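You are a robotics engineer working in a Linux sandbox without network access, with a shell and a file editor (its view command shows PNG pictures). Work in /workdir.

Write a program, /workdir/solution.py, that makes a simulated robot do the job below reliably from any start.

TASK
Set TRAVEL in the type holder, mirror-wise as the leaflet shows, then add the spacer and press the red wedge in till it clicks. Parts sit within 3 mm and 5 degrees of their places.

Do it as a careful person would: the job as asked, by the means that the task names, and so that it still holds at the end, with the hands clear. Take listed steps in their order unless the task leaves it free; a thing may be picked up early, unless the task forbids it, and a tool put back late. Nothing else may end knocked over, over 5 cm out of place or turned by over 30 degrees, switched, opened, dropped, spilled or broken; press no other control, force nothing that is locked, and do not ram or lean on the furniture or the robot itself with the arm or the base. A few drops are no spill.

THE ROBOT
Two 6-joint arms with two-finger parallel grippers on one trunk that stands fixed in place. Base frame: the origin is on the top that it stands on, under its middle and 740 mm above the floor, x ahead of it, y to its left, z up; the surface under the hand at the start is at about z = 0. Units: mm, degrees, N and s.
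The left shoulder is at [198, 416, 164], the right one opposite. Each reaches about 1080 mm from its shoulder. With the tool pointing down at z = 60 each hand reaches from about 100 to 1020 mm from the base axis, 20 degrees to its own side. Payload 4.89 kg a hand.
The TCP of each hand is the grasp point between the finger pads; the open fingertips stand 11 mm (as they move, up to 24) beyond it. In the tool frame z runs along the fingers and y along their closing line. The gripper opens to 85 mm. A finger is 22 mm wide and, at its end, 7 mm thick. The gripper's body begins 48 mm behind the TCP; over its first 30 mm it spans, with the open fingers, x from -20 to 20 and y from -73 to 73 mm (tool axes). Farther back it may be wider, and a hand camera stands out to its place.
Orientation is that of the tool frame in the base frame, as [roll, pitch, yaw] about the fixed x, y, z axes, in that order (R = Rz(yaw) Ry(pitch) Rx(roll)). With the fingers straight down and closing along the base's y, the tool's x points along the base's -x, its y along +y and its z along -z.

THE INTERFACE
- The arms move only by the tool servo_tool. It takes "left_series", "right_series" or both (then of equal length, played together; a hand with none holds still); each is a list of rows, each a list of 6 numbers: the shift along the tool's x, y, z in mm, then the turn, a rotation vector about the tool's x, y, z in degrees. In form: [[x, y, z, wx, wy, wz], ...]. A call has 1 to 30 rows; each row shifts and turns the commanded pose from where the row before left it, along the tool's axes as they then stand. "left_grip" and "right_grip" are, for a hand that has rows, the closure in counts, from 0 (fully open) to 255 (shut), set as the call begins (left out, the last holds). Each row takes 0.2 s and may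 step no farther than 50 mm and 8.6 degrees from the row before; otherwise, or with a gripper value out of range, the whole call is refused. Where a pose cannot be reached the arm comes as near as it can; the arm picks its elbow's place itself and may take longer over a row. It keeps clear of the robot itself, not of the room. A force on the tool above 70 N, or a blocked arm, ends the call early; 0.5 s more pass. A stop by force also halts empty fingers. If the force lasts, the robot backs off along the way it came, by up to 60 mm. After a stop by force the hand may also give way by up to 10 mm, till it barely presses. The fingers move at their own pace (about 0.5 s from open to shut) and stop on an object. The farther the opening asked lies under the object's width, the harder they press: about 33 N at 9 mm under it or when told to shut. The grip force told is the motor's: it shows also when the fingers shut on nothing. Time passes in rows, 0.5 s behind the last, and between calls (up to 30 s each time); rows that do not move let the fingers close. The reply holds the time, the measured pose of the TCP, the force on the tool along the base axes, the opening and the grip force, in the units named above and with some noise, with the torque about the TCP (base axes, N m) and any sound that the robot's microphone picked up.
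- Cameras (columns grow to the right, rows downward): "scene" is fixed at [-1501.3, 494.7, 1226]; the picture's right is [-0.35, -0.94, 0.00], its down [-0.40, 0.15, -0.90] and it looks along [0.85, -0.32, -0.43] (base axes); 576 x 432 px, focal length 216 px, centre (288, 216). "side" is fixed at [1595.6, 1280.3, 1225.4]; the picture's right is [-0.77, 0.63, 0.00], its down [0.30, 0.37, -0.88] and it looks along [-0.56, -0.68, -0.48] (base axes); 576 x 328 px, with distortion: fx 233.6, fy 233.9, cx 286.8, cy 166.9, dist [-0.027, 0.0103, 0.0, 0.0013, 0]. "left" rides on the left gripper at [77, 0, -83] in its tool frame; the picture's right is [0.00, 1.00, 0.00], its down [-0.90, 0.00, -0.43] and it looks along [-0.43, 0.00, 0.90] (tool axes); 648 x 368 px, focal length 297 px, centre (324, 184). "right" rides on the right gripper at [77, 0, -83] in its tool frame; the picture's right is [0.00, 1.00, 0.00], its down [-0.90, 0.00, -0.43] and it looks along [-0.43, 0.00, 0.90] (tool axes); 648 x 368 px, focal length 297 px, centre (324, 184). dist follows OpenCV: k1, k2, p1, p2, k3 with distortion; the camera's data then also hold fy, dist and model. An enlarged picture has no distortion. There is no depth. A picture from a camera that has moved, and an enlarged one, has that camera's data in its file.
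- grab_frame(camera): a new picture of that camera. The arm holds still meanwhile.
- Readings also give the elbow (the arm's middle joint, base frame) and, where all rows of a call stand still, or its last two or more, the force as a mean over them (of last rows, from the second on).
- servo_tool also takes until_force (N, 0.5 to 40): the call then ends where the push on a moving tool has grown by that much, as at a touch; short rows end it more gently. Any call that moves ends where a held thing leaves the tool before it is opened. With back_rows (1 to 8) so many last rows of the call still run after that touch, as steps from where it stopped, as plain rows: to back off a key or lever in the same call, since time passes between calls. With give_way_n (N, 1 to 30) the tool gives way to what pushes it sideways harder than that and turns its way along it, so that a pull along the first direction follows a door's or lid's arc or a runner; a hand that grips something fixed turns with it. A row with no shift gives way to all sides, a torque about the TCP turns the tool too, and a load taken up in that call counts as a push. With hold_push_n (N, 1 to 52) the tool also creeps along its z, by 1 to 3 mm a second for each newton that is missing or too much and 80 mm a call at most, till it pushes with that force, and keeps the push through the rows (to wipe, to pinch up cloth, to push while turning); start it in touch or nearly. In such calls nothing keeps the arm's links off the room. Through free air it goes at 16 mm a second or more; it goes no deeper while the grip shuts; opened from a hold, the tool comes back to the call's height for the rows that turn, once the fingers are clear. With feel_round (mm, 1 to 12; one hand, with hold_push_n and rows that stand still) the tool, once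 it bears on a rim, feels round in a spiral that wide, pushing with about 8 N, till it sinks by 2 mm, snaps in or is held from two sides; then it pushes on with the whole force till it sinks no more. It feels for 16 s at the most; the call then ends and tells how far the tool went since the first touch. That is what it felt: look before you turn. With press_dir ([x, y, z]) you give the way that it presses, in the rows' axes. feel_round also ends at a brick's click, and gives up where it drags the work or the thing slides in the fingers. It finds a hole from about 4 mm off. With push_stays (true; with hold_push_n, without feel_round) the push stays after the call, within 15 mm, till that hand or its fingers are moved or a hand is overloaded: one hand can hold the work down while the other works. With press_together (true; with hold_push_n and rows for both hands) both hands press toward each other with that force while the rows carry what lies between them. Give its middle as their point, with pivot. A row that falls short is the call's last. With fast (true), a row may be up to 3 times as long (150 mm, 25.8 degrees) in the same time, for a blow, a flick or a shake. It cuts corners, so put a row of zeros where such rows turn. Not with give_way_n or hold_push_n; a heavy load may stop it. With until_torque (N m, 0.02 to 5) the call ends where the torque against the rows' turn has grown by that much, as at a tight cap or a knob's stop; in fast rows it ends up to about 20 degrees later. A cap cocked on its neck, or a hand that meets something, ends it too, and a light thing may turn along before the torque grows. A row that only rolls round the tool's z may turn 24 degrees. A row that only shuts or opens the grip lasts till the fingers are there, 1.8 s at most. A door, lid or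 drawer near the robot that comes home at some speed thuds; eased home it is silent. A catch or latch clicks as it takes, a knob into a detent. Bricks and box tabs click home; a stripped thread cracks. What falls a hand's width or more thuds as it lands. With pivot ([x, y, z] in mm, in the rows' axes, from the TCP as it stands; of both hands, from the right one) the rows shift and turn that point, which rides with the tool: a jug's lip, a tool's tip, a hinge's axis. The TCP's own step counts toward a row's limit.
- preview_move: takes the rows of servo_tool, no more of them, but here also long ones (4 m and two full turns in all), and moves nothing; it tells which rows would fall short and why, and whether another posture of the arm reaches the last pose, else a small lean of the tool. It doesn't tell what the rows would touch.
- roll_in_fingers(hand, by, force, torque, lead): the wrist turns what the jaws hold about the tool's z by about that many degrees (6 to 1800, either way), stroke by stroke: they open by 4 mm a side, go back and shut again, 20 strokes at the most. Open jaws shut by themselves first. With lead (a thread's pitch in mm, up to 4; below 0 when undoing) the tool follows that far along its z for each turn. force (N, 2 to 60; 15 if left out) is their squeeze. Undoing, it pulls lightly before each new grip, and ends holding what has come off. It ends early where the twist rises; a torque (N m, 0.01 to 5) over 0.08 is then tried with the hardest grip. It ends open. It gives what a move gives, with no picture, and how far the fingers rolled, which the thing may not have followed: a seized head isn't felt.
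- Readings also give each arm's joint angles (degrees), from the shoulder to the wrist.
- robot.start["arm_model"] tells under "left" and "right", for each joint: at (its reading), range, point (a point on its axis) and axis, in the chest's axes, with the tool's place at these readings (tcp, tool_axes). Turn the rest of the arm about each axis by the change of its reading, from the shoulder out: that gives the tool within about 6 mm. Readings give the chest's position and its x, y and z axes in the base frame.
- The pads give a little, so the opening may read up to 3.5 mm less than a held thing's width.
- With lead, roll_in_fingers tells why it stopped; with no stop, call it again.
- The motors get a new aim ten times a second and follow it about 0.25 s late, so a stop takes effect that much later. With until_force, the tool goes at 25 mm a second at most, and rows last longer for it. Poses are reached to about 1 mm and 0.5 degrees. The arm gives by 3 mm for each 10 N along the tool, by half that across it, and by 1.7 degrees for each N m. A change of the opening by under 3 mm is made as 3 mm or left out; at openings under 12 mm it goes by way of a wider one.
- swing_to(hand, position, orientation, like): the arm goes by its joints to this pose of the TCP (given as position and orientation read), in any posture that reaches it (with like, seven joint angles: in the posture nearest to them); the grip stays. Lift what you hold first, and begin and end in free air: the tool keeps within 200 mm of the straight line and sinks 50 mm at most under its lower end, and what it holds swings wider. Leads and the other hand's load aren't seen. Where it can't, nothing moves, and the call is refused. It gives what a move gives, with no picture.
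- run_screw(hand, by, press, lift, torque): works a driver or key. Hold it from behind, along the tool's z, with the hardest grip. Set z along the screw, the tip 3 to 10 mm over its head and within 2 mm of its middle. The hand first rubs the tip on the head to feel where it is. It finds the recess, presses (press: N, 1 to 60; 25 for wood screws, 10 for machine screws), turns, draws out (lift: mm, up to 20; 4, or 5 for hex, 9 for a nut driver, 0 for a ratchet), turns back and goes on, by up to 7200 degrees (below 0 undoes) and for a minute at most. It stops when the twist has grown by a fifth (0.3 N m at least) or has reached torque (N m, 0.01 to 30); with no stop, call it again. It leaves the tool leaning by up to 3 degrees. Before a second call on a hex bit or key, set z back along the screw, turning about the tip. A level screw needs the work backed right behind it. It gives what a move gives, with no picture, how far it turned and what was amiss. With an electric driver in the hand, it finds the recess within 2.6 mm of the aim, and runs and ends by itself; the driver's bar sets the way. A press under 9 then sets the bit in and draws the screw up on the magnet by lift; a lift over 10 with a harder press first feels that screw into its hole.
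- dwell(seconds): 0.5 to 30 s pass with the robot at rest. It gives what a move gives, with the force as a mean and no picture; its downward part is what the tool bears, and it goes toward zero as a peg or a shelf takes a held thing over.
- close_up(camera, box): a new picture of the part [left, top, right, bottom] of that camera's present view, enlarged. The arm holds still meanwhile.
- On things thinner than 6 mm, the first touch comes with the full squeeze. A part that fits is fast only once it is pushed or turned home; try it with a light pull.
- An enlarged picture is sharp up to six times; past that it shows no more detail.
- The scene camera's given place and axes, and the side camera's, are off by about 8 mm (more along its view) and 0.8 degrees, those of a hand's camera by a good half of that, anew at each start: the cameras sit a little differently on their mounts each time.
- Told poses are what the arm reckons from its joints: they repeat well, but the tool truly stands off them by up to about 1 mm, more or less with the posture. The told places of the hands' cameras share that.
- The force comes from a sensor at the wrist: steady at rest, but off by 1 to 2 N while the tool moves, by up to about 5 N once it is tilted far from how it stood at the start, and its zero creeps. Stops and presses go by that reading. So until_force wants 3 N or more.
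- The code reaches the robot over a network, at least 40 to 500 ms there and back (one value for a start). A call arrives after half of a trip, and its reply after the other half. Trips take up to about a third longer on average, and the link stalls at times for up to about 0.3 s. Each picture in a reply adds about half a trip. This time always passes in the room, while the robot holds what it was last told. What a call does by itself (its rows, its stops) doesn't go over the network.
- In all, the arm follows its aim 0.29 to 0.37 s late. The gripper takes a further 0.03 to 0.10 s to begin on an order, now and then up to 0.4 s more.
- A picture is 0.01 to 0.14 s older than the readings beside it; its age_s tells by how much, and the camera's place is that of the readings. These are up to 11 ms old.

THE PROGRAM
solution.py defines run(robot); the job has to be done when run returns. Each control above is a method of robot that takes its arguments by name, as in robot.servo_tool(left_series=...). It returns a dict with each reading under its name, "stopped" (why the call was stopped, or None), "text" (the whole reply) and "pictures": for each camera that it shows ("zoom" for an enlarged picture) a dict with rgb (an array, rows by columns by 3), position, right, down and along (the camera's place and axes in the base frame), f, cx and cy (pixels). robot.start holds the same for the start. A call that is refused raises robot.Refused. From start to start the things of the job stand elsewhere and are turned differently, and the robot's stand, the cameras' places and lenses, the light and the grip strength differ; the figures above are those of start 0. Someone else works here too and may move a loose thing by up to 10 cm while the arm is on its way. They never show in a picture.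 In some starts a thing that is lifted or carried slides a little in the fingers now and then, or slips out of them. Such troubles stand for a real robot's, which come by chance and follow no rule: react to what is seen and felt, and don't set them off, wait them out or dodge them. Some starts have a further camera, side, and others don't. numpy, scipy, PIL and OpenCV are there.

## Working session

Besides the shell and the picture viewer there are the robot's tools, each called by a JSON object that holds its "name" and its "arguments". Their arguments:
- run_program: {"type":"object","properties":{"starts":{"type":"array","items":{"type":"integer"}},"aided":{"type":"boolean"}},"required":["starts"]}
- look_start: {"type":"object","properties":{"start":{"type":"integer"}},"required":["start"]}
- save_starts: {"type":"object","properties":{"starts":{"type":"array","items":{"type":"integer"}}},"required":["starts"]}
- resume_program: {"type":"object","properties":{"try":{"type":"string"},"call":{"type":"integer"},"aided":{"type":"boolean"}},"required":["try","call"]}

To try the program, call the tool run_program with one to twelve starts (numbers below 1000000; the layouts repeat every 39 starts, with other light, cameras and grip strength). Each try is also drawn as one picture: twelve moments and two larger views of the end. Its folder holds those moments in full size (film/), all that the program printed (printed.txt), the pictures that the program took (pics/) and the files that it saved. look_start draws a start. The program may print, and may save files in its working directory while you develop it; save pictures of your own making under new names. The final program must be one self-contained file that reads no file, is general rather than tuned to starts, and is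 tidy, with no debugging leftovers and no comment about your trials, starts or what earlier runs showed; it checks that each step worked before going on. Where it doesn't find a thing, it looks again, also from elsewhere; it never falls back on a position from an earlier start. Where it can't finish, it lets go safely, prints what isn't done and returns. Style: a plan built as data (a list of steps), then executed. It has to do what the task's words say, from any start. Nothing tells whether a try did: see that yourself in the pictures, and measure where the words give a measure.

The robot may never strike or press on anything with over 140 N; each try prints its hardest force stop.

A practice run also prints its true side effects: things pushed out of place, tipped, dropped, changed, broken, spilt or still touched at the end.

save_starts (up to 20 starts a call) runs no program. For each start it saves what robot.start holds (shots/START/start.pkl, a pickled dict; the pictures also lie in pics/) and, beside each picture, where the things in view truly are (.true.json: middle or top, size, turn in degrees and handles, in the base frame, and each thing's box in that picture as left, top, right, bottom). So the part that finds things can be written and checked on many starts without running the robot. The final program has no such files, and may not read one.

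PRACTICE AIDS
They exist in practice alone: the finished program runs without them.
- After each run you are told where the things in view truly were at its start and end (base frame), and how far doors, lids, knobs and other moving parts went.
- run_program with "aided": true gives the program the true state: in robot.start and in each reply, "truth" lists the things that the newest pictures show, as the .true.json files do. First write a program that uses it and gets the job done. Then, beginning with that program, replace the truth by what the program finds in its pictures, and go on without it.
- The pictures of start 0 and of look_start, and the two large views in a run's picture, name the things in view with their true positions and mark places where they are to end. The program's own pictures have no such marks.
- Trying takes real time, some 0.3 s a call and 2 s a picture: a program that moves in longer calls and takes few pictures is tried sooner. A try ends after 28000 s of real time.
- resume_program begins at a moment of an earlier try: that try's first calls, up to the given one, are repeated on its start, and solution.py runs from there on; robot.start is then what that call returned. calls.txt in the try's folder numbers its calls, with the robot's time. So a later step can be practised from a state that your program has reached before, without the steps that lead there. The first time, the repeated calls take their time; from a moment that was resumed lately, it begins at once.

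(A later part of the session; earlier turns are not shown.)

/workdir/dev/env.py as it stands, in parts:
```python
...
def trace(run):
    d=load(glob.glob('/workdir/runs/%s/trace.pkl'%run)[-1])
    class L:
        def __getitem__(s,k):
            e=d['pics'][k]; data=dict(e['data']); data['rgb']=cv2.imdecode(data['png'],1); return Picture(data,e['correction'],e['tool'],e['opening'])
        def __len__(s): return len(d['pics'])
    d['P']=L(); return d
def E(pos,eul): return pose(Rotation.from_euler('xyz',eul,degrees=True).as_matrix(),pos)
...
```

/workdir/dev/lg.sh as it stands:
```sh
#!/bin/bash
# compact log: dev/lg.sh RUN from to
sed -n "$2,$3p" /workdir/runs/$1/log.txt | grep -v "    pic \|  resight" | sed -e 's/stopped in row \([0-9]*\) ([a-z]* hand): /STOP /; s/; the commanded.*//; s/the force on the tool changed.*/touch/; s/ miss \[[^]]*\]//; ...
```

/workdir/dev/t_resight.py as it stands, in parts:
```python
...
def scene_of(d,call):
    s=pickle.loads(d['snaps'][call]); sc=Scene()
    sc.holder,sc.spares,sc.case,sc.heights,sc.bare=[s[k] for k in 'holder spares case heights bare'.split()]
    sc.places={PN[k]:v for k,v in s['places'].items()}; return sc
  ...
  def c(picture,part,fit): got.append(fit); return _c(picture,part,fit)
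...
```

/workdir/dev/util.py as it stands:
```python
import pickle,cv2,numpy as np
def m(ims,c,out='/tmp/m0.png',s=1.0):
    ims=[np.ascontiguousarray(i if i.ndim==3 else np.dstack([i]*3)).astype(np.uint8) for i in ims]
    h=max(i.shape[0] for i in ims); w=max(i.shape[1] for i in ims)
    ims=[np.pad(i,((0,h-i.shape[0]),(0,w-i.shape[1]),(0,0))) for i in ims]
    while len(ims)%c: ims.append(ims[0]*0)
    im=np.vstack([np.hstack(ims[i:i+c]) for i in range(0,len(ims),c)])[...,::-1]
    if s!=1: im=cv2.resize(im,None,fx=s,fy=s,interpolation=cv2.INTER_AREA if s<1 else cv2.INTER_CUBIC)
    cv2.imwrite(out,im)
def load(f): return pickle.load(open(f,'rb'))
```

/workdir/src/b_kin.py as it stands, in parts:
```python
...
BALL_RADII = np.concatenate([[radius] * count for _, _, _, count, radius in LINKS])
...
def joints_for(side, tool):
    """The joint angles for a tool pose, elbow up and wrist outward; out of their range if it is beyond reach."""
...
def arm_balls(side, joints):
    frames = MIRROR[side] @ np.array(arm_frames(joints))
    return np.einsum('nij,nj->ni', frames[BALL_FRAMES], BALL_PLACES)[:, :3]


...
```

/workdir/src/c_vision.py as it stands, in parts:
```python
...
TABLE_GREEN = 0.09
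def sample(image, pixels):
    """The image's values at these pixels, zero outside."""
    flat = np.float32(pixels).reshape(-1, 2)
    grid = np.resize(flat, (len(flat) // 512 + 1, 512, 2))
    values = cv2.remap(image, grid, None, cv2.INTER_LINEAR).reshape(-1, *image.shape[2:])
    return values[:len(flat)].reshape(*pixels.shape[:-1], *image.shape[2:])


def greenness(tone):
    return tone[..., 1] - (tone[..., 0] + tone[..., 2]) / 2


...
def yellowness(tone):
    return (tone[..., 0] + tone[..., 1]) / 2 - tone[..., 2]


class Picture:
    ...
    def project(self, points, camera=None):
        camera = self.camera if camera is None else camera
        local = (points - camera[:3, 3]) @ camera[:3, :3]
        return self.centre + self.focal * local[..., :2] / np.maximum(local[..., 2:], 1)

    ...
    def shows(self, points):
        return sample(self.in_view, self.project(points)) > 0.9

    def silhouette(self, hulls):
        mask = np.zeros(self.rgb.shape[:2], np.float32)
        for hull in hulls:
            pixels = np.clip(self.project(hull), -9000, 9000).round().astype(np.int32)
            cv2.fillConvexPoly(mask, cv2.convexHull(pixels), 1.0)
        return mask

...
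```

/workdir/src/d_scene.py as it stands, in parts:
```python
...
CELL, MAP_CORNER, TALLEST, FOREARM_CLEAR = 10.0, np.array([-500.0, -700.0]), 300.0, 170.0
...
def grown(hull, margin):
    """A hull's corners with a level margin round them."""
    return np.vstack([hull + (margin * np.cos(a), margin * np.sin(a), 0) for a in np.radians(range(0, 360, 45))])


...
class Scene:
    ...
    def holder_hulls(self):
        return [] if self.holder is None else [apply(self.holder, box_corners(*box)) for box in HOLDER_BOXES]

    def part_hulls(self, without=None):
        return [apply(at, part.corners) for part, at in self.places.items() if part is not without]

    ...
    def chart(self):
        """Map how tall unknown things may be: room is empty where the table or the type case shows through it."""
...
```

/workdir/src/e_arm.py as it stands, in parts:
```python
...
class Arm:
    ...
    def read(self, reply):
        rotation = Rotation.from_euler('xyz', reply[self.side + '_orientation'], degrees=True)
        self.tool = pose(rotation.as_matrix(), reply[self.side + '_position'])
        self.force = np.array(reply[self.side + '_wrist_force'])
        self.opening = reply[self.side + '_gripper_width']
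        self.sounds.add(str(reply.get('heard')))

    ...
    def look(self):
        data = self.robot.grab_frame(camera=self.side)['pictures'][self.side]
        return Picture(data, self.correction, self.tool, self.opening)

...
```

```bash
cd /workdir && dev/lg.sh 028_start27 1335 1410; ls runs/028_start27; cat runs/028_start27/printed.txt | head -40
```

```text
1121.6 send right 15 open 25.0 -> [150.4 250 75.9][-179.7 -45.1 -0.3] F [1 -1.3 0 ] w 24.3 
1122.2 confirms pic234 spacer Fit([179.2 249.4 6.3][0.1 -90 0 ] 1.00 48) True 
1122.9 send right 2 -> [149.6 249.4 55.6][-179.7 -45.1 -0.4] F [0.8 -0.7 0.1] w 24.3 
1123.8 send right 6 {'uf': 5} -> [149.6 249.6 26.6][-179.7 -45.1 -0.4] F [1.4 -1 0.3] w 24.3 
1124.7 send right 1 open 5.0 -> [149.6 249.6 26.8][179.3 -45.1 0.3] F [1.9 -1.3 0.7] w 16.7 
1126.3 send right 6 -> [149.3 249.4 75.7][179.9 -44.7 0.4] F [1.3 -1.2 -0.5] w 16.7 
1126.3 put_down spacer G([19.6 0 29.6][180 45 0] w17 c55) [160 320 0.3][0 0 -90]
1132.2 send right 29 -> [160.3 299.9 79.5][179.8 45 -89.9] F [-4.6 1.5 1.8] w 16.7 
1132.9 held pic235 spacer 0.94 [-0 -0.66 -0.28 0 0.63 -0 ]
1134.1 send right 3 -> [160.7 300.6 45.8][-179.8 45.1 -89.9] F [-4.3 1.2 2.2] w 16.7 
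1137.4 send right 10 {'uf': 4} -> [164.5 303 56 ][-179.2 45.9 -89.5] F [-4 1.8 1.4] w 16.7 STOP the arm was blocked (forearm on something outside)
1137.4 TROUBLE set the spacer STOP the arm was blocked (forearm on something outside)
1137.4 STEP recover call 720
1137.4 recover 
1138.7 send right 4 -> [164.6 303.1 110.7][-179.2 46 -89.4] F [-4.2 1.4 1.8] w 16.7 
1138.8 put_down spacer G([19.6 0.7 29.6][180 45 0] w17 c55) [150 330 6.3][90.1 -90 0 ]
1144.3 send right 30 -> [149.9 300.2 78.5][168.4 -44.1 106.3] F [-4.4 1.4 1.8] w 16.7 
1145.4 send right 3 -> [148.7 299.7 76.5][180 -45.1 89.9] F [-4.5 1.4 1.3] w 16.7 
1146.0 held pic236 spacer 0.89 [1.68 -0.35 -1.06 -0 0.73 -0 ]
1147.3 send right 3 -> [149.5 300.7 44.3][179.8 -45.3 90 ] F [-4.2 1.2 2 ] w 16.7 
1149.5 send right 10 {'uf': 4} -> [149.7 304.6 46.9][179.2 -46.1 90.6] F [-4.5 1.3 1.6] w 16.7 STOP the arm was blocked (forearm on something outside)
1149.5 TROUBLE recover STOP the arm was blocked (forearm on something outside)
1149.5 STEP recover call 726
1149.5 recover 
1151.2 send right 5 -> [149.3 303.5 108.7][179.3 -46 90.5] F [-4.4 1.6 1.6] w 16.7 
1151.2 put_down spacer G([19.6 1 29.6][180 45 0] w17 c55) [150 330 6.3][90.1 -90 0 ]
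1152.2 send right 3 -> [148.6 300 74.7][179.8 -44.9 90.1] F [-4.4 1.4 2 ] w 16.7 
1152.8 held pic237 spacer 0.92 [2.06 0.15 -1.32 0 2.03 -0 ]
1154.1 send right 3 -> [149.2 301 42.1][179.8 -45 90.1] F [-4.2 1.6 1.9] w 16.7 
1156.4 send right 10 {'uf': 4} -> [150 304.4 45 ][179.4 -45.9 90.5] F [-4.4 1.1 1.4] w 16.7 STOP the arm was blocked (forearm on something outside)
1156.4 TROUBLE recover STOP the arm was blocked (forearm on something outside)
1156.4 STEP recover call 731
1156.4 recover 
1158.5 send right 5 -> [150.1 303.6 108.6][179.5 -45.7 90.4] F [-4.4 1.2 1.7] w 16.7 
1158.6 put_down spacer G([19.6 0.9 29.6][180 45 0] w17 c55) [145 328.6 6.3][120.1 -90 0 ]
1160.6 send right 8 -> [159.1 302.3 75.1][-179.9 -45 119.9] F [-5.1 1.8 1.7] w 16.7 
1161.3 held pic238 spacer 0.92 [1.55 -0.05 -0.97 -0 1.9 -0 ]
1162.4 send right 3 -> [159.1 302.2 41.2][-179.9 -45 119.9] F [-5 1.6 1.3] w 16.7 
1164.5 send right 10 {'uf': 4} -> [159 302.6 28 ][-179.9 -45 119.9] F [-4.5 1.7 2.4] w 16.7 STOP touch
1164.5 release spacer G([19.6 0.9 29.6][180 45 0] w17 c55) [145 328.6 6.3][120.1 -90 0 ]
1165.3 send right 1 open 24.0 -> [158.9 302.6 27.9][-179.9 -45 119.9] F [-4.8 1.7 1.8] w 23.6 
1166.1 send right 4 -> [159 302.5 77.3][-179.9 -45 119.9] F [-5 1.6 1.3] w 23.6 
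1166.8 confirms pic239 spacer Fit([144.1 329.6 6.4][119.9 -90 0 ] 1.00 48) True 
1166.8 STEP set the spacer call 739
1166.8 advance spacer
1167.3 next_move -> [right,[144.1 329.6 6.4][119.9 -90 0 ],G([19.6 0 29.6][180 45 0] w17 c55),[160 320 0.3][0 0 -90]]
1167.3 pick spacer [144.1 329.6 6.4][119.9 -90 0 ] G([19.6 0 29.6][180 45 0] w17 c55)
1168.2 send right 3 open 25.0 -> [158.9 303.9 76.5][-179.9 -45 119.9] F [-4.6 1.8 1.5] w 23.6 
1168.8 confirms pic240 spacer Fit([144 329.8 6.3][119.8 -90 0 ] 1.00 48) True 
1169.6 send right 3 -> [158.8 304 56.1][-179.9 -45 119.9] F [-5.1 1.7 1.8] w 23.6 
1170.8 send right 7 {'uf': 5} -> [158.8 304 26.2][-179.9 -45 119.9] F [-4.4 1.5 2.1] w 23.6 
1171.6 send right 1 open 5.0 -> [158.8 303.9 26.3][-179.9 -45.1 119.9] F [-4.2 1.7 2.2] w 17.1 
1173.2 send right 6 -> [158.6 303.8 75.9][-179.9 -45 119.9] F [-4.7 1.6 1.2] w 17.1 
1173.2 put_down spacer G([19.6 0 29.6][180 45 0] w17 c55) [160 320 0.3][0 0 -90]
1177.8 send right 27 -> [160.5 300.9 80 ][-179.6 45.1 -89.9] F [-4.2 1.7 1.3] w 17.1 
1178.5 held pic241 spacer 0.84 [-0.02 -0.3 0.74 -0 0.5 -0 ]
1179.6 send right 3 -> [159.9 300.4 45.9][-179.7 45.2 -89.9] F [-4.3 1.3 1.6] w 17.1 
1182.8 send right 10 {'uf': 4} -> [164.6 301.8 53.5][-179.6 45.6 -89.9] F [-3.9 1.5 1.5] w 17.1 STOP the arm was blocked (forearm on something outside)
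1182.8 TROUBLE set the spacer STOP the arm was blocked (forearm on something outside)
1182.8 STEP recover call 749
1182.8 recover 
1184.5 send right 4 -> [164.7 301.4 110.5][-179.6 45.6 -89.9] F [-3.7 1.8 1.7] w 17.1 
1184.5 put_down spacer G([19.6 0.3 29.6][180 45 0] w17 c55) [160 320 6.3][119.8 -90 0 ]
1189.6 send right 27 -> [175 293.6 75.7][180 -45.2 119.7] F [-4.5 1.8 1.3] w 17.1 
calls.txt
film
film.png
log.txt
pics
printed.txt
solution.py
trace.pkl
set the R: stopped in row 4 (right hand): the held thing left the tool; the commanded pose is now the measured one
set the R: stopped in row 6 (right hand): the held thing left the tool; the commanded pose is now the measured one
set the V: it is no longer where it was
set the E: stopped in row 6 (left hand): the held thing left the tool; the commanded pose is now the measured one
set the E: stopped in row 7 (right hand): the held thing left the tool; the commanded pose is now the measured one
set the spacer: stopped in row 20 (left hand): the held thing left the tool; the commanded pose is now the measured one
set the spacer: the fingers are 0.0 mm apart: the part is not squarely between them
set the spacer: stopped in row 6 (right hand): the held thing left the tool; the commanded pose is now the measured one
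set the spacer: stopped in row 9 (right hand): the arm was blocked (forearm on something outside); the commanded pose is now the measured one
recover: stopped in row 6 (right hand): the arm was blocked (forearm on something outside); the commanded pose is now the measured one
recover: stopped in row 7 (right hand): the arm was blocked (forearm on something outside); the commanded pose is now the measured one
set the spacer: stopped in row 10 (right hand): the arm was blocked (forearm on something outside); the commanded pose is now the measured one
TRAVEL is set and the wedge has clicked in.
262 pics 1324s swing 180
```

```bash
cd /workdir && grep -n "next_move\|TROUBLE" runs/028_start27/log.txt | cut -c1-260
```

```text
163:  90.1    next_move  -> [left,[158.4 765.6   5.1][  0.    0.  -88.7],G([ 0.   5.5 31.4][180.  15.  90.] w15 c15),[170.  230.    0.2][  0.   0. 150.]]
191: 116.1    next_move  -> [right,[170.  229.7   0. ][  0.    0.  149.7],G([-4.   0.  37.2][180.   0. 180.] w17 c0),None]
274: 164.1    next_move  -> [left,[204.  640.4   5.1][ 0.   0.  91.4],G([ 0.  -5.5 31.5][180. -15.  90.] w16 c15),[170.  230.    0.3][0. 0. 0.]]
303: 185.0    next_move  -> [right,[169.5 230.8   0.3][ 0.  0. -0.],G([-3.5  0.  37.2][180.   0. 180.] w17 c0),None]
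317: 197.8 TROUBLE set the R stopped in row 4 (right hand): the held thing left the tool; the commanded pose is now the measured one
346: 219.9    next_move  -> [right,[171.3 264.    8.9][ 90.   -0.  163.1],G([ 0.  21.2 11. ][90. 90.  0.] w16 c0),[170.  241.    8.8][90.  0.  0.]]
374: 238.0    next_move  -> [left,[169.8 242.2   8.8][90.   0.  -0.1],G([ 0.  17.1 28.1][180.  45.  90.] w16 c45),[160.  300.    0.3][  0.   0. 150.]]
401: 258.7    next_move  -> [right,[160.4 300.5   0.1][  0.    0.  -29.7],G([-3.5  0.  37.2][180.   0.   0.] w17 c0),None]
414: 270.9 TROUBLE set the R stopped in row 6 (right hand): the held thing left the tool; the commanded pose is now the measured one
445: 290.0    next_move  -> [right,[157.4 294.3   0.2][  0.    0.  -28.2],G([-3.5  0.  37.2][180.   0.   0.] w17 c0),None]
476: 310.3    next_move  -> [left,[244.4 767.2   5.2][ 0.   0.  91.2],G([ 0.  10.6 29.3][180.  30.  90.] w17 c30),[160.  300.    0.3][  0.   0. 180.]]
505: 335.7    next_move  -> [right,[160.7 300.6  -0. ][  0.    0.  179.9],G([-3.2  0.  37.2][180.   0. 180.] w17 c0),None]
537: 361.3    next_move  -> [left,[159.3 723.4   5.1][  0.    0.  -88.4],G([ 0.  10.6 29.3][180.  30.  90.] w16 c30),[160.  300.    0.3][  0.   0. 180.]]
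546: 368.6 TROUBLE set the V it is no longer where it was
574: 390.8    next_move  -> [left,[169.  752.9   5.4][  0.    0.  -84.6],G([ 0.   0.  32.2][180.   0. -90.] w16 c0),[370.  640.    0.3][  0.   0. -90.]]
601: 407.1    next_move  -> [left,[370.  640.5   0.2][  0.    0.  -90.1],G([-7.1  0.  38.1][180.  10. 180.] w17 c10),None]
629: 425.1    next_move  -> [left,[245.2 725.2   5.1][  0.    0.  -88.7],G([ 0.   0.  32.1][180.   0. -90.] w15 c0),[370.  640.    0.3][  0.   0. -90.]]
640: 431.9 TROUBLE set the E stopped in row 6 (left hand): the held thing left the tool; the commanded pose is now the measured one
669: 460.0    next_move  -> [left,[243.7 726.2  13.6][-88.8   0.2 -89.5],G([  0.  -17.1  28.1][180. -45.  90.] w15 c45),[160.  300.    0.3][0. 0. 0.]]
696: 489.6    next_move  -> [right,[160.3 301.2   0.3][ 0.   0.  -0.3],G([-1.8  0.  38.2][180.  10.   0.] w17 c10),None]
712: 506.1 TROUBLE set the E stopped in row 7 (right hand): the held thing left the tool; the commanded pose is now the measured one
752: 532.7    next_move  -> [right,[261.7 313.7   9.3][-90.    0.  101.4],G([  0.  -18.8  32.2][180. -60.  90.] w15 c74),[160.  300.    0.3][ 0.  0. 60.]]
777: 553.1    next_move  -> [right,[159.8 300.5   0.3][ 0.   0.  60.6],G([ 0.   0.  32.1][180.   0. -90.] w15 c0),[160.  300.    0.3][0. 0. 0.]]
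801: 571.5    next_move  -> [right,[160.1 299.7   0.2][ 0.  0. -0.],G([-1.8  0.  38.2][180. -10. 180.] w17 c10),None]
829: 593.0    next_move  -> [left,[201.4 766.4   5.1][0.  0.  1.3],G([-7.6  0.  38.3][180.  10. 180.] w17 c10),None]
860: 621.7    next_move  -> [right,[208.9 381.7   0.7][ 0.   0.  76.8],G([-22.6   0.   25.5][180.  45. 180.] w17 c57),[350.  300.    0.3][0. 0. 0.]]
887: 647.4    next_move  -> [left,[349.3 301.2   0.4][ 0.   0.  -0.4],G([-5.5  0.  37.2][180.   0. 180.] w17 c0),None]
902: 665.6 TROUBLE set the spacer stopped in row 20 (left hand): the held thing left the tool; the commanded pose is now the measured one
945: 720.0    next_move  -> [left,[318.8 465.6   6.3][  0.3  70.3 -93.8],G([-22.8   0.   18.1][-109.7    0.   -90.1] w23 c39),[350. 300.   6.][  0.3  70.3 -93.8]]
955: 740.3 TROUBLE set the spacer the fingers are 0.0 mm apart: the part is not squarely between them
997: 789.6    next_move  -> [left,[323.9 492.1   6.3][99.1 90.   0. ],G([-21.1  -0.   10. ][-90.   0. -90.] w20 c0),[350.  300.    6.3][99.1 90.   0. ]]
1022: 831.0    next_move  -> [right,[349.9 300.6   6.6][99. 90.  0.],G([-21.1   0.   10. ][-90.   0. -90.] w20 c0),[160.  250.    6.3][-0. 90.  0.]]
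1050: 866.5    next_move  -> [right,[161.2 251.7   6.4][-0.3 90.   0. ],G([-21.1   0.   10. ][-90.   0. -90.] w20 c0),[160.  250.    6.3][-0. 90.  0.]]
1074: 887.5    next_move  -> [right,[160.6 250.4   6.3][-0.1 90.   0. ],G([-21.1   0.   10. ][-90.   0. -90.] w20 c0),[160.  250.    6.3][-0. 90.  0.]]
1098: 907.3    next_move  -> [right,[160.8 250.    6.3][ 0. 90.  0.],G([-21.1   0.   10. ][-90.   0. -90.] w20 c0),[160.  250.    6.3][-0. 90.  0.]]
1122: 927.0    next_move  -> [right,[160.7 250.    6.3][ 0. 90.  0.],G([-21.1   0.   10. ][-90.   0. -90.] w20 c0),[160.  250.    6.3][-0. 90.  0.]]
1146: 948.6    next_move  -> [right,[160.6 249.3   6.2][-0.2 90.   0. ],G([-21.1   0.   10. ][-90.   0. -90.] w20 c0),[160.  250.    6.3][-0. 90.  0.]]
1170: 969.7    next_move  -> [right,[160.7 249.8   6.3][ 0. 90.  0.],G([-21.1   0.   10. ][-90.   0. -90.] w20 c0),[160.  250.    6.3][-0. 90.  0.]]
1194: 991.9    next_move  -> [right,[160.5 250.1   6.4][-0.1 90.   0. ],G([-21.1   0.   10. ][-90.   0. -90.] w20 c0),[160.  250.    6.3][-0. 90.  0.]]
1218:1012.7    next_move  -> [right,[160.9 249.4   6.3][-0.2 90.   0. ],G([-21.1   0.   10. ][-90.   0. -90.] w20 c0),[160.  250.    6.3][-0. 90.  0.]]
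1242:1034.9    next_move  -> [right,[160.4 249.    6.3][-0.3 90.   0. ],G([-21.1   0.   10. ][-90.   0. -90.] w20 c0),[160.  250.    6.3][-0. 90.  0.]]
1266:1057.8    next_move  -> [right,[160.5 250.2   6.3][-0.2 90.   0. ],G([-21.1   0.   10. ][-90.   0. -90.] w20 c0),[160.  250.    6.3][-0. 90.  0.]]
1276:1065.3 TROUBLE set the spacer stopped in row 6 (right hand): the held thing left the tool; the commanded pose is now the measured one
1308:1097.3    next_move  -> [right,[180.9 235.8   6.6][  7.5 -90.    0. ],G([21.1  0.  10. ][-90.   0.  90.] w20 c0),[180.  250.    6.3][  0. -90.   0.]]
1332:1116.3    next_move  -> [right,[179.5 250.1   6.3][  0.1 -90.    0. ],G([19.6  0.  29.6][180.  45.   0.] w17 c55),[160.  320.    0.3][  0.   0. -90.]]
1349:1137.4 TROUBLE set the spacer stopped in row 9 (right hand): the arm was blocked (forearm on something outside); the commanded pose is now the measured one
1360:1149.5 TROUBLE recover stopped in row 6 (right hand): the arm was blocked (forearm on something outside); the commanded pose is now the measured one
1370:1156.4 TROUBLE recover stopped in row 7 (right hand): the arm was blocked (forearm on something outside); the commanded pose is now the measured one
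1388:1167.3    next_move  -> [right,[144.1 329.6   6.4][119.9 -90.    0. ],G([19.6  0.  29.6][180.  45.   0.] w17 c55),[160.  320.    0.3][  0.   0. -90.]]
1404:1182.8 TROUBLE set the spacer stopped in row 10 (right hand): the arm was blocked (forearm on something outside); the commanded pose is now the measured one
1422:1196.4    next_move  -> [right,[159.3 319.6   6.4][120.4 -90.    0. ],G([19.6  0.  29.6][180.  45.   0.] w17 c55),[160.  320.    0.3][  0.   0. -60.]]
1447:1214.6    next_move  -> [right,[158.7 322.6   0.4][  0.    0.  -59.4],G([-1.1  0.  38.3][180.  20.   0.] w17 c27),None]
1492:1240.4    next_move  -> [right,[328.2 442.3   2. ][   0.   -77.1 -178.2],G([23.2  0.  11.2][180.   77.1   0. ] w17 c5),[180.7 250.    2. ][  0.  -77.1   0. ]]
1518:1263.4    next_move  -> [right,[180.9 249.9   1.8][ -0.  -77.1   0.1],G([17.9  0.  33.4][180.   38.5   0. ] w17 c39),[160.  320.    0.3][0. 0. 0.]]
1542:1277.0    next_move  -> [right,[160.2 320.   -0. ][0.  0.  0.4],G([-0.5  0.  38.2][180. -20. 180.] w17 c20),None]
```

```bash
cd /workdir && cat > /tmp/a.py <<'EOF'
exec(open('/workdir/dev/env.py').read())
exec(open('/workdir/dev/t_resight.py').read().split("if __name__")[0].split('\n',1)[1].split('cases')[0]) if False else None
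d=trace('028_start27'); print(sorted(d['snaps']))
s=pickle.loads(d['snaps'][739])
H=s['heights']
im=cv2.applyColorMap(np.uint8(np.clip(H,0,300)*255/300),cv2.COLORMAP_JET)[...,::-1].copy()
im[H<0]=(0,80,0)
S=5
im=cv2.resize(im,None,fx=S,fy=S,interpolation=cv2.INTER_NEAREST)
def px(p): c=(np.array(p[:2])-MAP_CORNER)/CELL*S+S/2; return int(c[1]),int(c[0])
for tool in [E([160.7,300.6,45.8],[-179.8,45.1,-89.9]),E([149.5,300.7,44.3],[179.8,-45.3,90])]:
    j=joints_for('right',tool); b=arm_balls('right',j); print(j)
    for k,(p,r) in enumerate(zip(b,BALL_RADII)):
        if 14<=k<27: print(k,p,r,p[2]-r); cv2.circle(im,px(p),int(r/CELL*S),(255,255,255),1)
cv2.imwrite('/tmp/m0.png',im[::-1,::-1,::-1])
EOF
python /tmp/a.py; grep -n "^ *7[12][0-9]" runs/028_start27/calls.txt | sed -n 5,14p | cut -c1-400; ls shots/27; python - <<'EOF'
import json,glob
for f in glob.glob('/workdir/shots/27/pics/*scene*.true.json')+glob.glob('/workdir/shots/27/*scene*.true.json'):
    for t in json.load(open(f)): print(t)
EOF
```

```text
[0, 24, 64, 79, 111, 127, 138, 170, 185, 195, 232, 249, 268, 272, 273, 305, 320, 328, 360, 372, 404, 417, 432, 450, 466, 478, 504, 535, 552, 565, 578, 591, 604, 617, 630, 643, 656, 669, 677, 709, 739, 757, 771, 786, 788, 803, 816, 834, 850, 853]
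[ 65.78  40.06 110.16 192.73  73.23 -17.68]
14 [ 172.22 -170.57  489.29] 42 447.2946223686345
15 [ 126.63 -150.06  489.29] 42 447.2946223686345
16 [  81.03 -129.54  489.29] 42 447.2946223686345
17 [  35.43 -109.03  489.29] 42 447.2946223686345
18 [ 178.48 -139.62  435.48] 50 385.4813779204581
19 [ 189.48 -115.16  388.61] 50 338.61177791720775
20 [200.48 -90.71 341.74] 50 291.74217791395733
21 [211.49 -66.25 294.87] 50 244.87257791070692
22 [222.49 -41.79 248.  ] 50 198.0029779074565
23 [233.5  -17.33 201.13] 50 151.1333779042061
24 [252.11   6.97 149.06] 71 78.05604456726121
25 [191.01  34.46 149.06] 71 78.05604456726121
26 [129.9   61.95 149.06] 71 78.05604456726121
[ 66.87  40.25 110.49 193.7   73.98 163.29]
14 [ 167.88 -167.45  488.35] 42 446.3540348574888
15 [ 121.89 -147.81  488.35] 42 446.3540348574888
16 [  75.91 -128.17  488.35] 42 446.3540348574888
17 [  29.93 -108.53  488.35] 42 446.3540348574888
18 [ 173.34 -136.83  434.26] 50 384.264747745722
19 [ 183.71 -112.56  387.15] 50 337.15472348708636
20 [194.08 -88.29 340.04] 50 290.0446992284508
21 [204.45 -64.01 292.93] 50 242.9346749698152
22 [214.81 -39.74 245.82] 50 195.82465071117957
23 [225.18 -15.47 198.71] 50 148.71462645254397
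24 [243.14   8.75 146.37] 71 75.37015505405998
25 [181.52  35.07 146.37] 71 75.37015505405998
26 [119.91  61.39 146.37] 71 75.37015505405998
714:714 1634.8 s servo_tool
715:715 1636.0 s servo_tool
716:716 1638.1 s servo_tool
717:717 1644.8 s servo_tool
718:718 1645.0 s close_up
719:719 1646.7 s servo_tool
720:720 1649.9 s servo_tool
721:721 1651.6 s servo_tool
722:722 1658.5 s servo_tool
723:723 1659.9 s servo_tool
pics
start.pkl
time_s
things
```

View /tmp/m0.png

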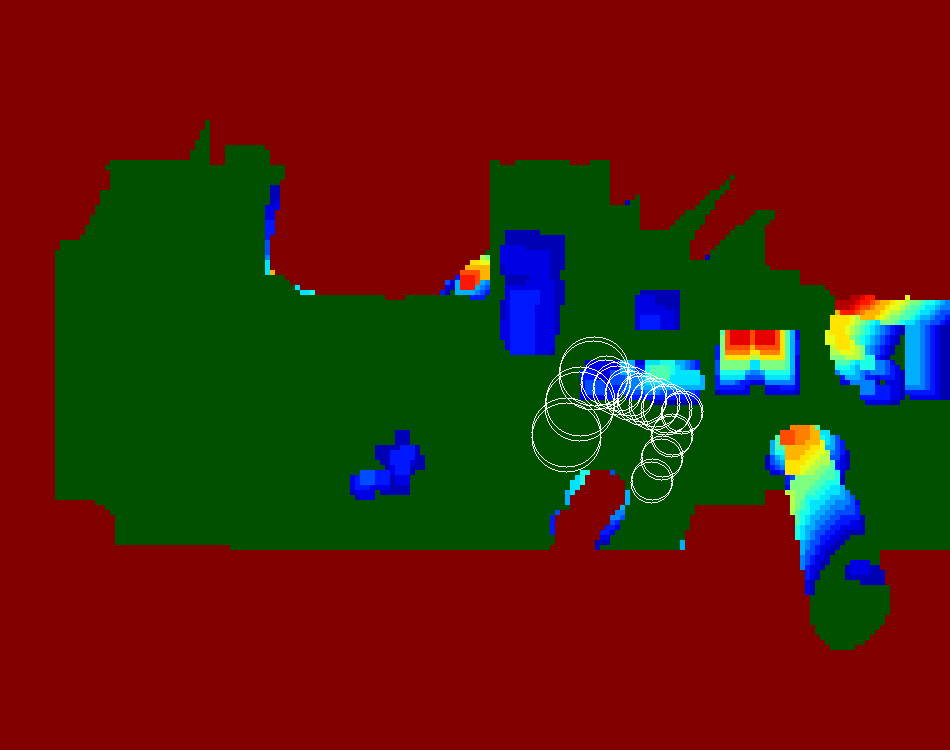

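```bash
cd /workdir && ls shots/27/pics; python - <<'EOF'
import json,glob
seen=set()
for f in glob.glob('/workdir/shots/27/pics/*.true.json'):
    for t in json.load(open(f))['things']:
        k=t.get('name')
        if k not in seen: seen.add(k); print({a:b for a,b in t.items() if a!='box'})
EOF
cat > /tmp/a.py <<'EOF'
exec(open('/workdir/dev/env.py').read())
d=trace('028_start27')
s=pickle.loads(d['snaps'][739])
H=s['heights']
c=lambda x,y:(int((x-MAP_CORNER[0])/CELL),int((y-MAP_CORNER[1])/CELL))
a,b=c(180,-200),c(300,60)
print(H[a[0]:b[0],a[1]:b[1]].astype(int))
ims=[]
for n in s['pictures']:
    p=d['P'][n]
    if p.shows(np.array([[235,0,0.]]))[0]: ims.append(cv2.putText(p.rgb.copy(),str(n),(5,25),0,.8,(255,255,0),2))
print(len(ims)); m(ims[:9],3,s=.75)
EOF
python /tmp/a.py
```

```text
000_left.json
000_left.png
000_left.true.json
000_right.json
000_right.png
000_right.true.json
000_scene.json
000_scene.png
000_scene.true.json
000_side.json
000_side.png
000_side.true.json
{'name': 'brass letter a type', 'centre': [244.0, 767.0, 17.0], 'size': [17.0, 17.0, 24.0], 'yaw': 91.0, 'tilt': 0, 'foot_top_z': [5.0, 29.0]}
{'name': 'brass letter e type', 'centre': [245.0, 725.0, 17.0], 'size': [15.0, 17.0, 24.0], 'yaw': -89.0, 'tilt': 0, 'foot_top_z': [5.0, 29.0]}
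{'name': 'wooden palm', 'centre': [370.0, -113.0, 57.0], 'size': [119.0, 30.0, 85.0], 'yaw': -90.0, 'tilt': 0, 'foot_top_z': [14.0, 99.0]}
{'name': 'foil order slip', 'centre': [485.0, 130.0, 0.0], 'size': [100.0, 65.0, 1.0], 'yaw': -96.0, 'tilt': 0, 'foot_top_z': [0.0, 1.0]}
{'name': 'palm block', 'centre': [370.0, -118.0, 15.0], 'size': [75.0, 60.0, 29.0], 'yaw': -90.0, 'tilt': 0, 'foot_top_z': [0.0, 29.0]}
{'name': 'passport cover', 'centre': [360.0, 135.0, 5.0], 'size': [98.0, 138.0, 9.0], 'yaw': -94.0, 'tilt': 0, 'foot_top_z': [0.0, 9.0]}
{'name': 'medium wooden finger', 'centre': [235.0, -39.0, 50.0], 'size': [17.0, 16.0, 87.0], 'yaw': -90.0, 'tilt': 0, 'foot_top_z': [7.0, 94.0]}
{'name': 'wooden thumb', 'centre': [235.0, 11.0, 44.0], 'size': [35.0, 19.0, 70.0], 'yaw': -90.0, 'tilt': 0, 'foot_top_z': [10.0, 79.0]}
{'name': 'brass letter f type', 'centre': [246.0, 683.0, 17.0], 'size': [14.0, 17.0, 24.0], 'yaw': -89.0, 'tilt': 0, 'foot_top_z': [5.0, 29.0]}
{'name': 'short wooden finger', 'centre': [235.0, -85.0, 42.0], 'size': [17.0, 16.0, 71.0], 'yaw': -90.0, 'tilt': 0, 'foot_top_z': [7.0, 78.0]}
{'name': 'long wooden finger', 'centre': [235.0, -131.0, 56.0], 'size': [17.0, 16.0, 99.0], 'yaw': -90.0, 'tilt': 0, 'foot_top_z': [7.0, 106.0]}
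{'name': 'type case', 'centre': [202.0, 703.0, 6.0], 'size': [205.0, 165.0, 11.0], 'yaw': -89.0, 'tilt': 0, 'foot_top_z': [0.0, 11.0]}
{'name': 'brass letter k type', 'centre': [247.0, 641.0, 17.0], 'size': [18.0, 17.0, 24.0], 'yaw': 1.0, 'tilt': 0, 'foot_top_z': [5.0, 29.0]}
{'name': 'finger block', 'centre': [235.0, -85.0, 10.0], 'size': [230.0, 56.0, 20.0], 'yaw': -90.0, 'tilt': 0, 'foot_top_z': [0.0, 20.0]}
{'name': 'brass letter w type', 'centre': [160.0, 681.0, 17.0], 'size': [20.0, 17.0, 24.0], 'yaw': 91.0, 'tilt': 0, 'foot_top_z': [5.0, 29.0]}
[[-299 -299 -299 -299 -299 -299 -299 -299 -299 -299 -299 -299 -299 -299 -299 -299 -299 -299 -299 -299 -299 -299 -299 -299 -299 -299]
 [  15   15   15   15   15   15   15   15   15   15 -299 -299 -299 -299 -299 -299 -299 -299 -299 -299 -299 -299 -299 -299 -299 -299]
 [  45   45   45   45   45   45   45   45   45   45   45   45   45   45   30 -299   45   45   45   30   30   30   30   30 -299 -299]
 [  45   60   60   60   60   60   60   60   75   75   75   60   60   60   60   60   45   45   45   60   60   60   60   30 -299 -299]
 [  90   90   90   90   90   90   90   90   90   90   90   90   75   75   75   60   45   45   45   60   60   60   60   30 -299 -299]
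 [ 105  105  105  105  105  105  105  105  105  105  105   90   75   75   75   60   60   60   30   60   60   60   60   45 -299 -299]
 [ 105  105  105  105  105  105  135  135  135  135  120   90   75   75   75   60   60   60   30   30   30   45   45   45 -299 -299]
 [ 105  105  105  105  105  120  135  135  135  135  120   60   60   90   90   90   60   60   30   30   30   45   45   45 -299 -299]
 [  45   60   75   90  105  120  135  135  135  135  120   45   45   90   90   90   30   30   30   30   30   30   30 -299 -299 -299]
 [  45   60   75   90   90  120  120  120  105  105  105   30   30   90   90   90   30   30   30   30   30   30   30 -299 -299 -299]
 [-299 -299 -299 -299 -299 -299 -299 -299 -299 -299 -299 -299 -299 -299 -299 -299 -299 -299 -299 -299 -299 -299 -299 -299 -299 -299]
 [-299 -299 -299 -299 -299 -299 -299 -299 -299 -299 -299 -299 -299 -299 -299 -299 -299 -299 -299 -299 -299 -299 -299 -299 -299 -299]]
16
```

View /tmp/m0.png

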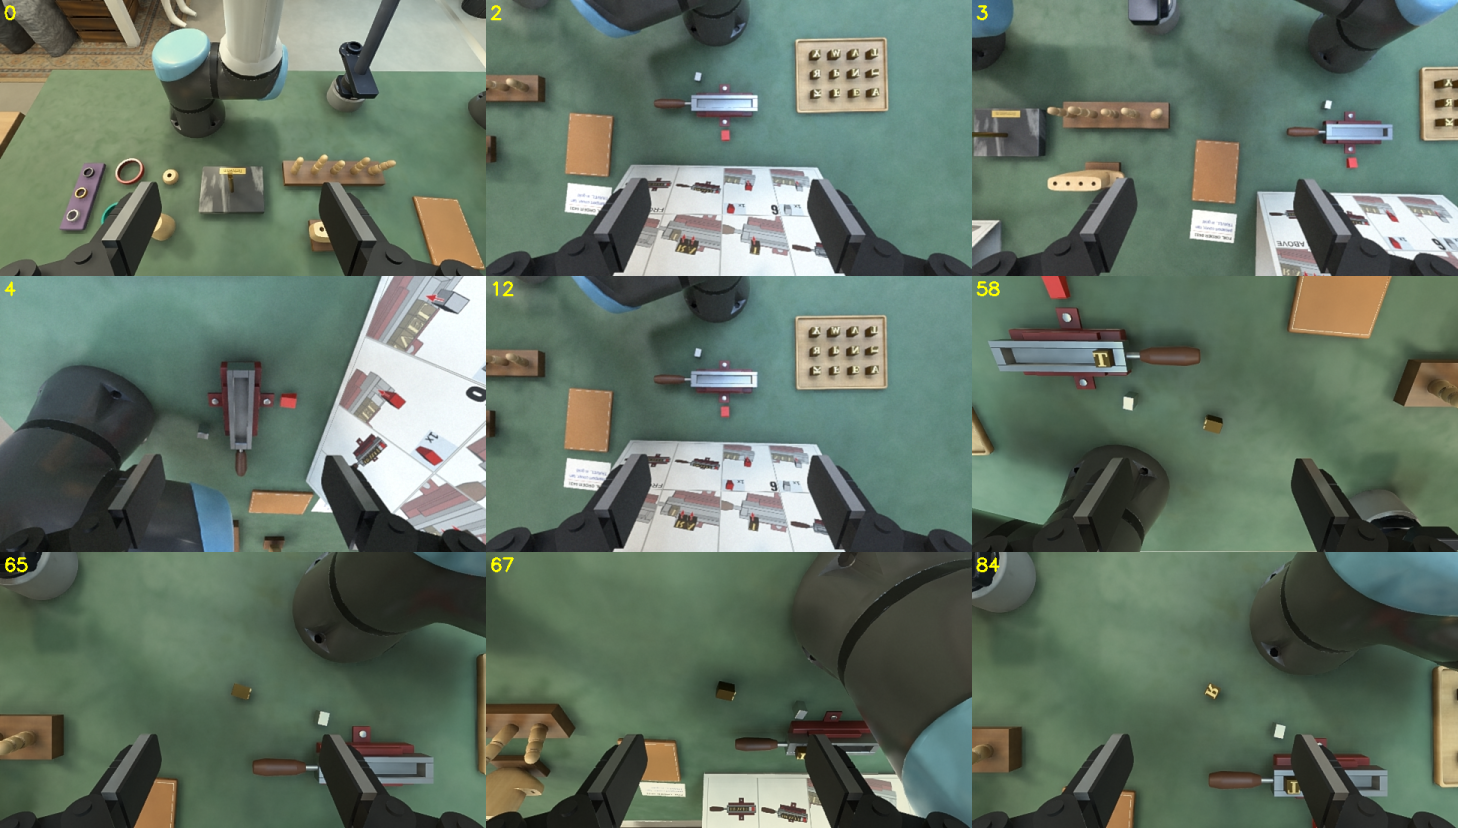

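```bash
cd /workdir && cat dev/t_resight.py | head -30; ls runs/*/trace.pkl; ls shots | tr '\n' ' '
```

```text
exec(open('/workdir/dev/env.py').read())
import re
num=r'\[([^\]]*)\]\[([^\]]*)\]'
def fl(s): return [float(x) for x in s.split()]
def scene_of(d,call):
    s=pickle.loads(d['snaps'][call]); sc=Scene()
    sc.holder,sc.spares,sc.case,sc.heights,sc.bare=[s[k] for k in 'holder spares case heights bare'.split()]
    sc.places={PN[k]:v for k,v in s['places'].items()}; return sc
def cases(pattern):
  for f in sorted(glob.glob('runs/%s/log.txt'%pattern)):
    run=f.split('/')[1]; d=trace(run)
    if 'snaps' not in d: continue
    call=None; last=None
    for n,l in enumerate(open(f)):
        if mm:=re.search(r'STEP .* call (\d+)',l):
            if int(mm[1]) in d['snaps']: call=int(mm[1])
        if mm:=re.search(r'confirms pic(\d+) (\w+) Fit\('+num+r' ([\d.]+) (\S+)\) (leg \S+)? ?(True|False)',l): last=mm
        if mm:=re.search(r'resight (\w+) '+num,l):
            yield run,n+1,d['P'][int(last[1])],int(last[1]),PN[mm[1]],E(fl(mm[2]),fl(mm[3])),E(fl(last[3]),fl(last[4])),float(last[5]),last[8]=='True',scene_of(d,call)
if __name__=='__main__' and len(sys.argv)>1:
  F=Finder.__new__(Finder); got=[]
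  _c=Finder.confirms
  def c(picture,part,fit): got.append(fit); return _c(picture,part,fit)
  F.confirms=c; N=0; rows=[]
  for run,line,pic,k,part,exp,old,share,ok,sc in cases(sys.argv[1]):
    F.scene=sc; r=F.resight(part,exp,pic); fit=got[-1]; dd=difference(old,fit.at); N+=1
    inch=sc.is_set(part,exp,np.inf); rows.append((part.name,inch,fit.share,r,fit.at[2,2]>.9))
    if r!=ok or not r or np.linalg.norm(dd[:3])>1.2 or np.linalg.norm(dd[3:])>3:
        print(run,line,'pic',k,part.name,'chan' if inch else 'up' if exp[2,2]>.9 else 'lying','old %.2f'%share,ok,'new %.2f'%fit.share,fit.evidence,r,'leg %.2f'%legibility(pic,part,fit.at) if part.outlines else '','vs exp',difference(exp,fit.at).round(1))
  print(N)
runs/021_start3/trace.pkl
runs/022_start0/trace.pkl
runs/022_start1/trace.pkl
runs/022_start13/trace.pkl
runs/022_start3/trace.pkl
runs/024_start0/trace.pkl
runs/024_start10/trace.pkl
runs/024_start13/trace.pkl
runs/024_start24/trace.pkl
runs/024_start35/trace.pkl
runs/024_start7/trace.pkl
runs/025_start1/trace.pkl
runs/025_start10/trace.pkl
runs/025_start19/trace.pkl
runs/025_start23/trace.pkl
runs/025_start24/trace.pkl
runs/025_start27/trace.pkl
runs/025_start32/trace.pkl
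runs/025_start35/trace.pkl
runs/028_start1/trace.pkl
runs/028_start19/trace.pkl
runs/028_start23/trace.pkl
runs/028_start24/trace.pkl
runs/028_start27/trace.pkl
runs/028_start35/trace.pkl
0 1 10 11 12 13 14 15 16 17 18 19 2 20 21 22 23 24 25 26 27 28 29 3 30 31 32 33 34 35 36 37 38 39 4 5 6 7 8 9 
```

```bash
cd /workdir && cat > dev/t_map.py <<'EOF'
exec(open('/workdir/dev/t_resight.py').read().split("if __name__")[0])
import json
def truth(start):
    T={}
    for f in glob.glob('/workdir/shots/%d/pics/*.true.json'%start):
        for t in json.load(open(f))['things']: T.setdefault((t['name'],tuple(np.round(np.array(t.get('centre',t.get('top')))/8))),t)
    return list(T.values())
def remap(run):
    d=trace(run); call=sorted(d['snaps'])[2]; sc=scene_of(d,call); s=pickle.loads(d['snaps'][call])
    sc.pictures=[d['P'][n] for n in s['pictures']]; sc.chart(); return sc
if __name__=='__main__':
  for run in '028_start1 028_start19 028_start23 028_start24 028_start27 028_start35 025_start10 025_start32'.split():
    sc=remap(run); out=[]
    for t in truth(int(run.split('start')[1])):
        if 'foot_top_z' not in t or 'brass' in t['name']: continue
        x,y,_=t['centre']; top=t['foot_top_z'][1]
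        if top<25 or t['foot_top_z'][0]<-20: continue
        c=np.round((np.array([x,y])-MAP_CORNER)/CELL).astype(int)
        if (c<0).any() or (c>=sc.heights.shape).any(): continue
        h=sc.heights[c[0],c[1]]
        if h<top-3 and not any(k in t['name'] for k in ('holder','wedge','cradle')): out.append('%s(%d,%d) %d<%d'%(t['name'],x,y,h,top))
    print(run,(sc.heights<0).sum(),out)
EOF
python dev/t_map.py
```

```text
028_start1 6339 []
028_start19 8725 []
028_start23 7770 []
028_start24 8113 []
028_start27 7997 ['wooden thumb(235,11) 75<79']
028_start35 8621 ['foil stamp leaflet(541,20) -300<265']
025_start10 6535 []
025_start32 7491 []
```

```bash
cd /workdir && cat > /tmp/a.py <<'EOF'
exec(open('/workdir/dev/t_map.py').read().split("if __name__=='__main__':\n  for")[0])
_er=cv2.erode
for run in '028_start1 028_start19 028_start23 028_start24 028_start27 028_start35 025_start10 025_start32'.split():
    d=trace(run); call=sorted(d['snaps'])[-1]; sc=scene_of(d,call); s=pickle.loads(d['snaps'][call])
    sc.pictures=[d['P'][n] for n in s['pictures']]
    for k in (3,5,7):
      cv2.erode=lambda im,_:_er(im,np.ones((k,k),np.uint8)); sc.chart(); out=[]
      for t in truth(int(run.split('start')[1])):
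        if 'foot_top_z' not in t or 'brass' in t['name']: continue
        x,y,_=t['centre']; top=t['foot_top_z'][1]
        if top<25 or t['foot_top_z'][0]<-20: continue
        c=np.round((np.array([x,y])-MAP_CORNER)/CELL).astype(int)
        if (c<0).any() or (c>=sc.heights.shape).any(): continue
        h=sc.heights[c[0],c[1]]
        if h<top-3 and not any(k in t['name'] for k in ('holder','wedge','cradle')): out.append('%s(%d,%d) %d<%d'%(t['name'],x,y,h,top))
      print(run,len(sc.pictures),k,(sc.heights<0).sum(),out)
EOF
python /tmp/a.py
```

```text
028_start1 18 3 6321 []
028_start1 18 5 6037 []
028_start1 18 7 5820 []
028_start19 21 3 8814 []
028_start19 21 5 8593 []
028_start19 21 7 8356 []
028_start23 35 3 8239 []
028_start23 35 5 7987 []
028_start23 35 7 7820 []
028_start24 71 3 8661 []
028_start24 71 5 8385 []
028_start24 71 7 8187 []
028_start27 62 3 9351 ['wooden palm(370,-113) 30<99', 'medium wooden finger(235,-39) 60<94', 'wooden thumb(235,11) 45<79']
028_start27 62 5 9004 ['wooden palm(370,-113) 30<99', 'medium wooden finger(235,-39) 75<94', 'wooden thumb(235,11) 75<79']
028_start27 62 7 8743 ['wooden palm(370,-113) 45<99']
028_start35 19 3 8602 ['foil stamp leaflet(541,20) -300<265']
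028_start35 19 5 8269 ['foil stamp leaflet(541,20) -300<265']
028_start35 19 7 7964 ['foil stamp leaflet(541,20) -300<265']
025_start10 16 3 6542 []
025_start10 16 5 6298 []
025_start10 16 7 6015 []
025_start32 20 3 7515 []
025_start32 20 5 7368 []
025_start32 20 7 7172 []
```

```bash
cd /workdir && cat > /tmp/a.py <<'EOF'
exec(open('/workdir/dev/t_map.py').read().split("if __name__=='__main__':\n  for")[0])
ims=[]
for run,P in (('028_start27',(370,-110,45)),('028_start35',(540,20,0))):
    d=trace(run); call=sorted(d['snaps'])[-1]; self=sc=scene_of(d,call); s=pickle.loads(d['snaps'][call])
    known = [grown(hull, 7) for hull in self.holder_hulls() + self.part_hulls()]
    for n in s['pictures']:
        picture=d['P'][n]
        green = cv2.blur(greenness(picture.tone), (3, 3)) > TABLE_GREEN
        wooden = cv2.blur(yellowness(picture.tone), (9, 9)) > 0.05
        through = green | (wooden * picture.silhouette(self.case) + picture.silhouette(known) > 0)
        px=picture.project(np.array([P],float)); mask=cv2.erode(through * picture.in_view, np.ones((7,7)))
        if sample(mask,px)[0]>.5:
            im=picture.rgb.copy(); im[mask<.5]//=2; cv2.circle(im,tuple(px[0].astype(int)),6,(255,0,255),1); ims.append(cv2.putText(im,str(n),(5,25),0,.8,(255,255,0),2))
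m(ims[:4],2)
EOF
python /tmp/a.py
```

```text
(no output)
```

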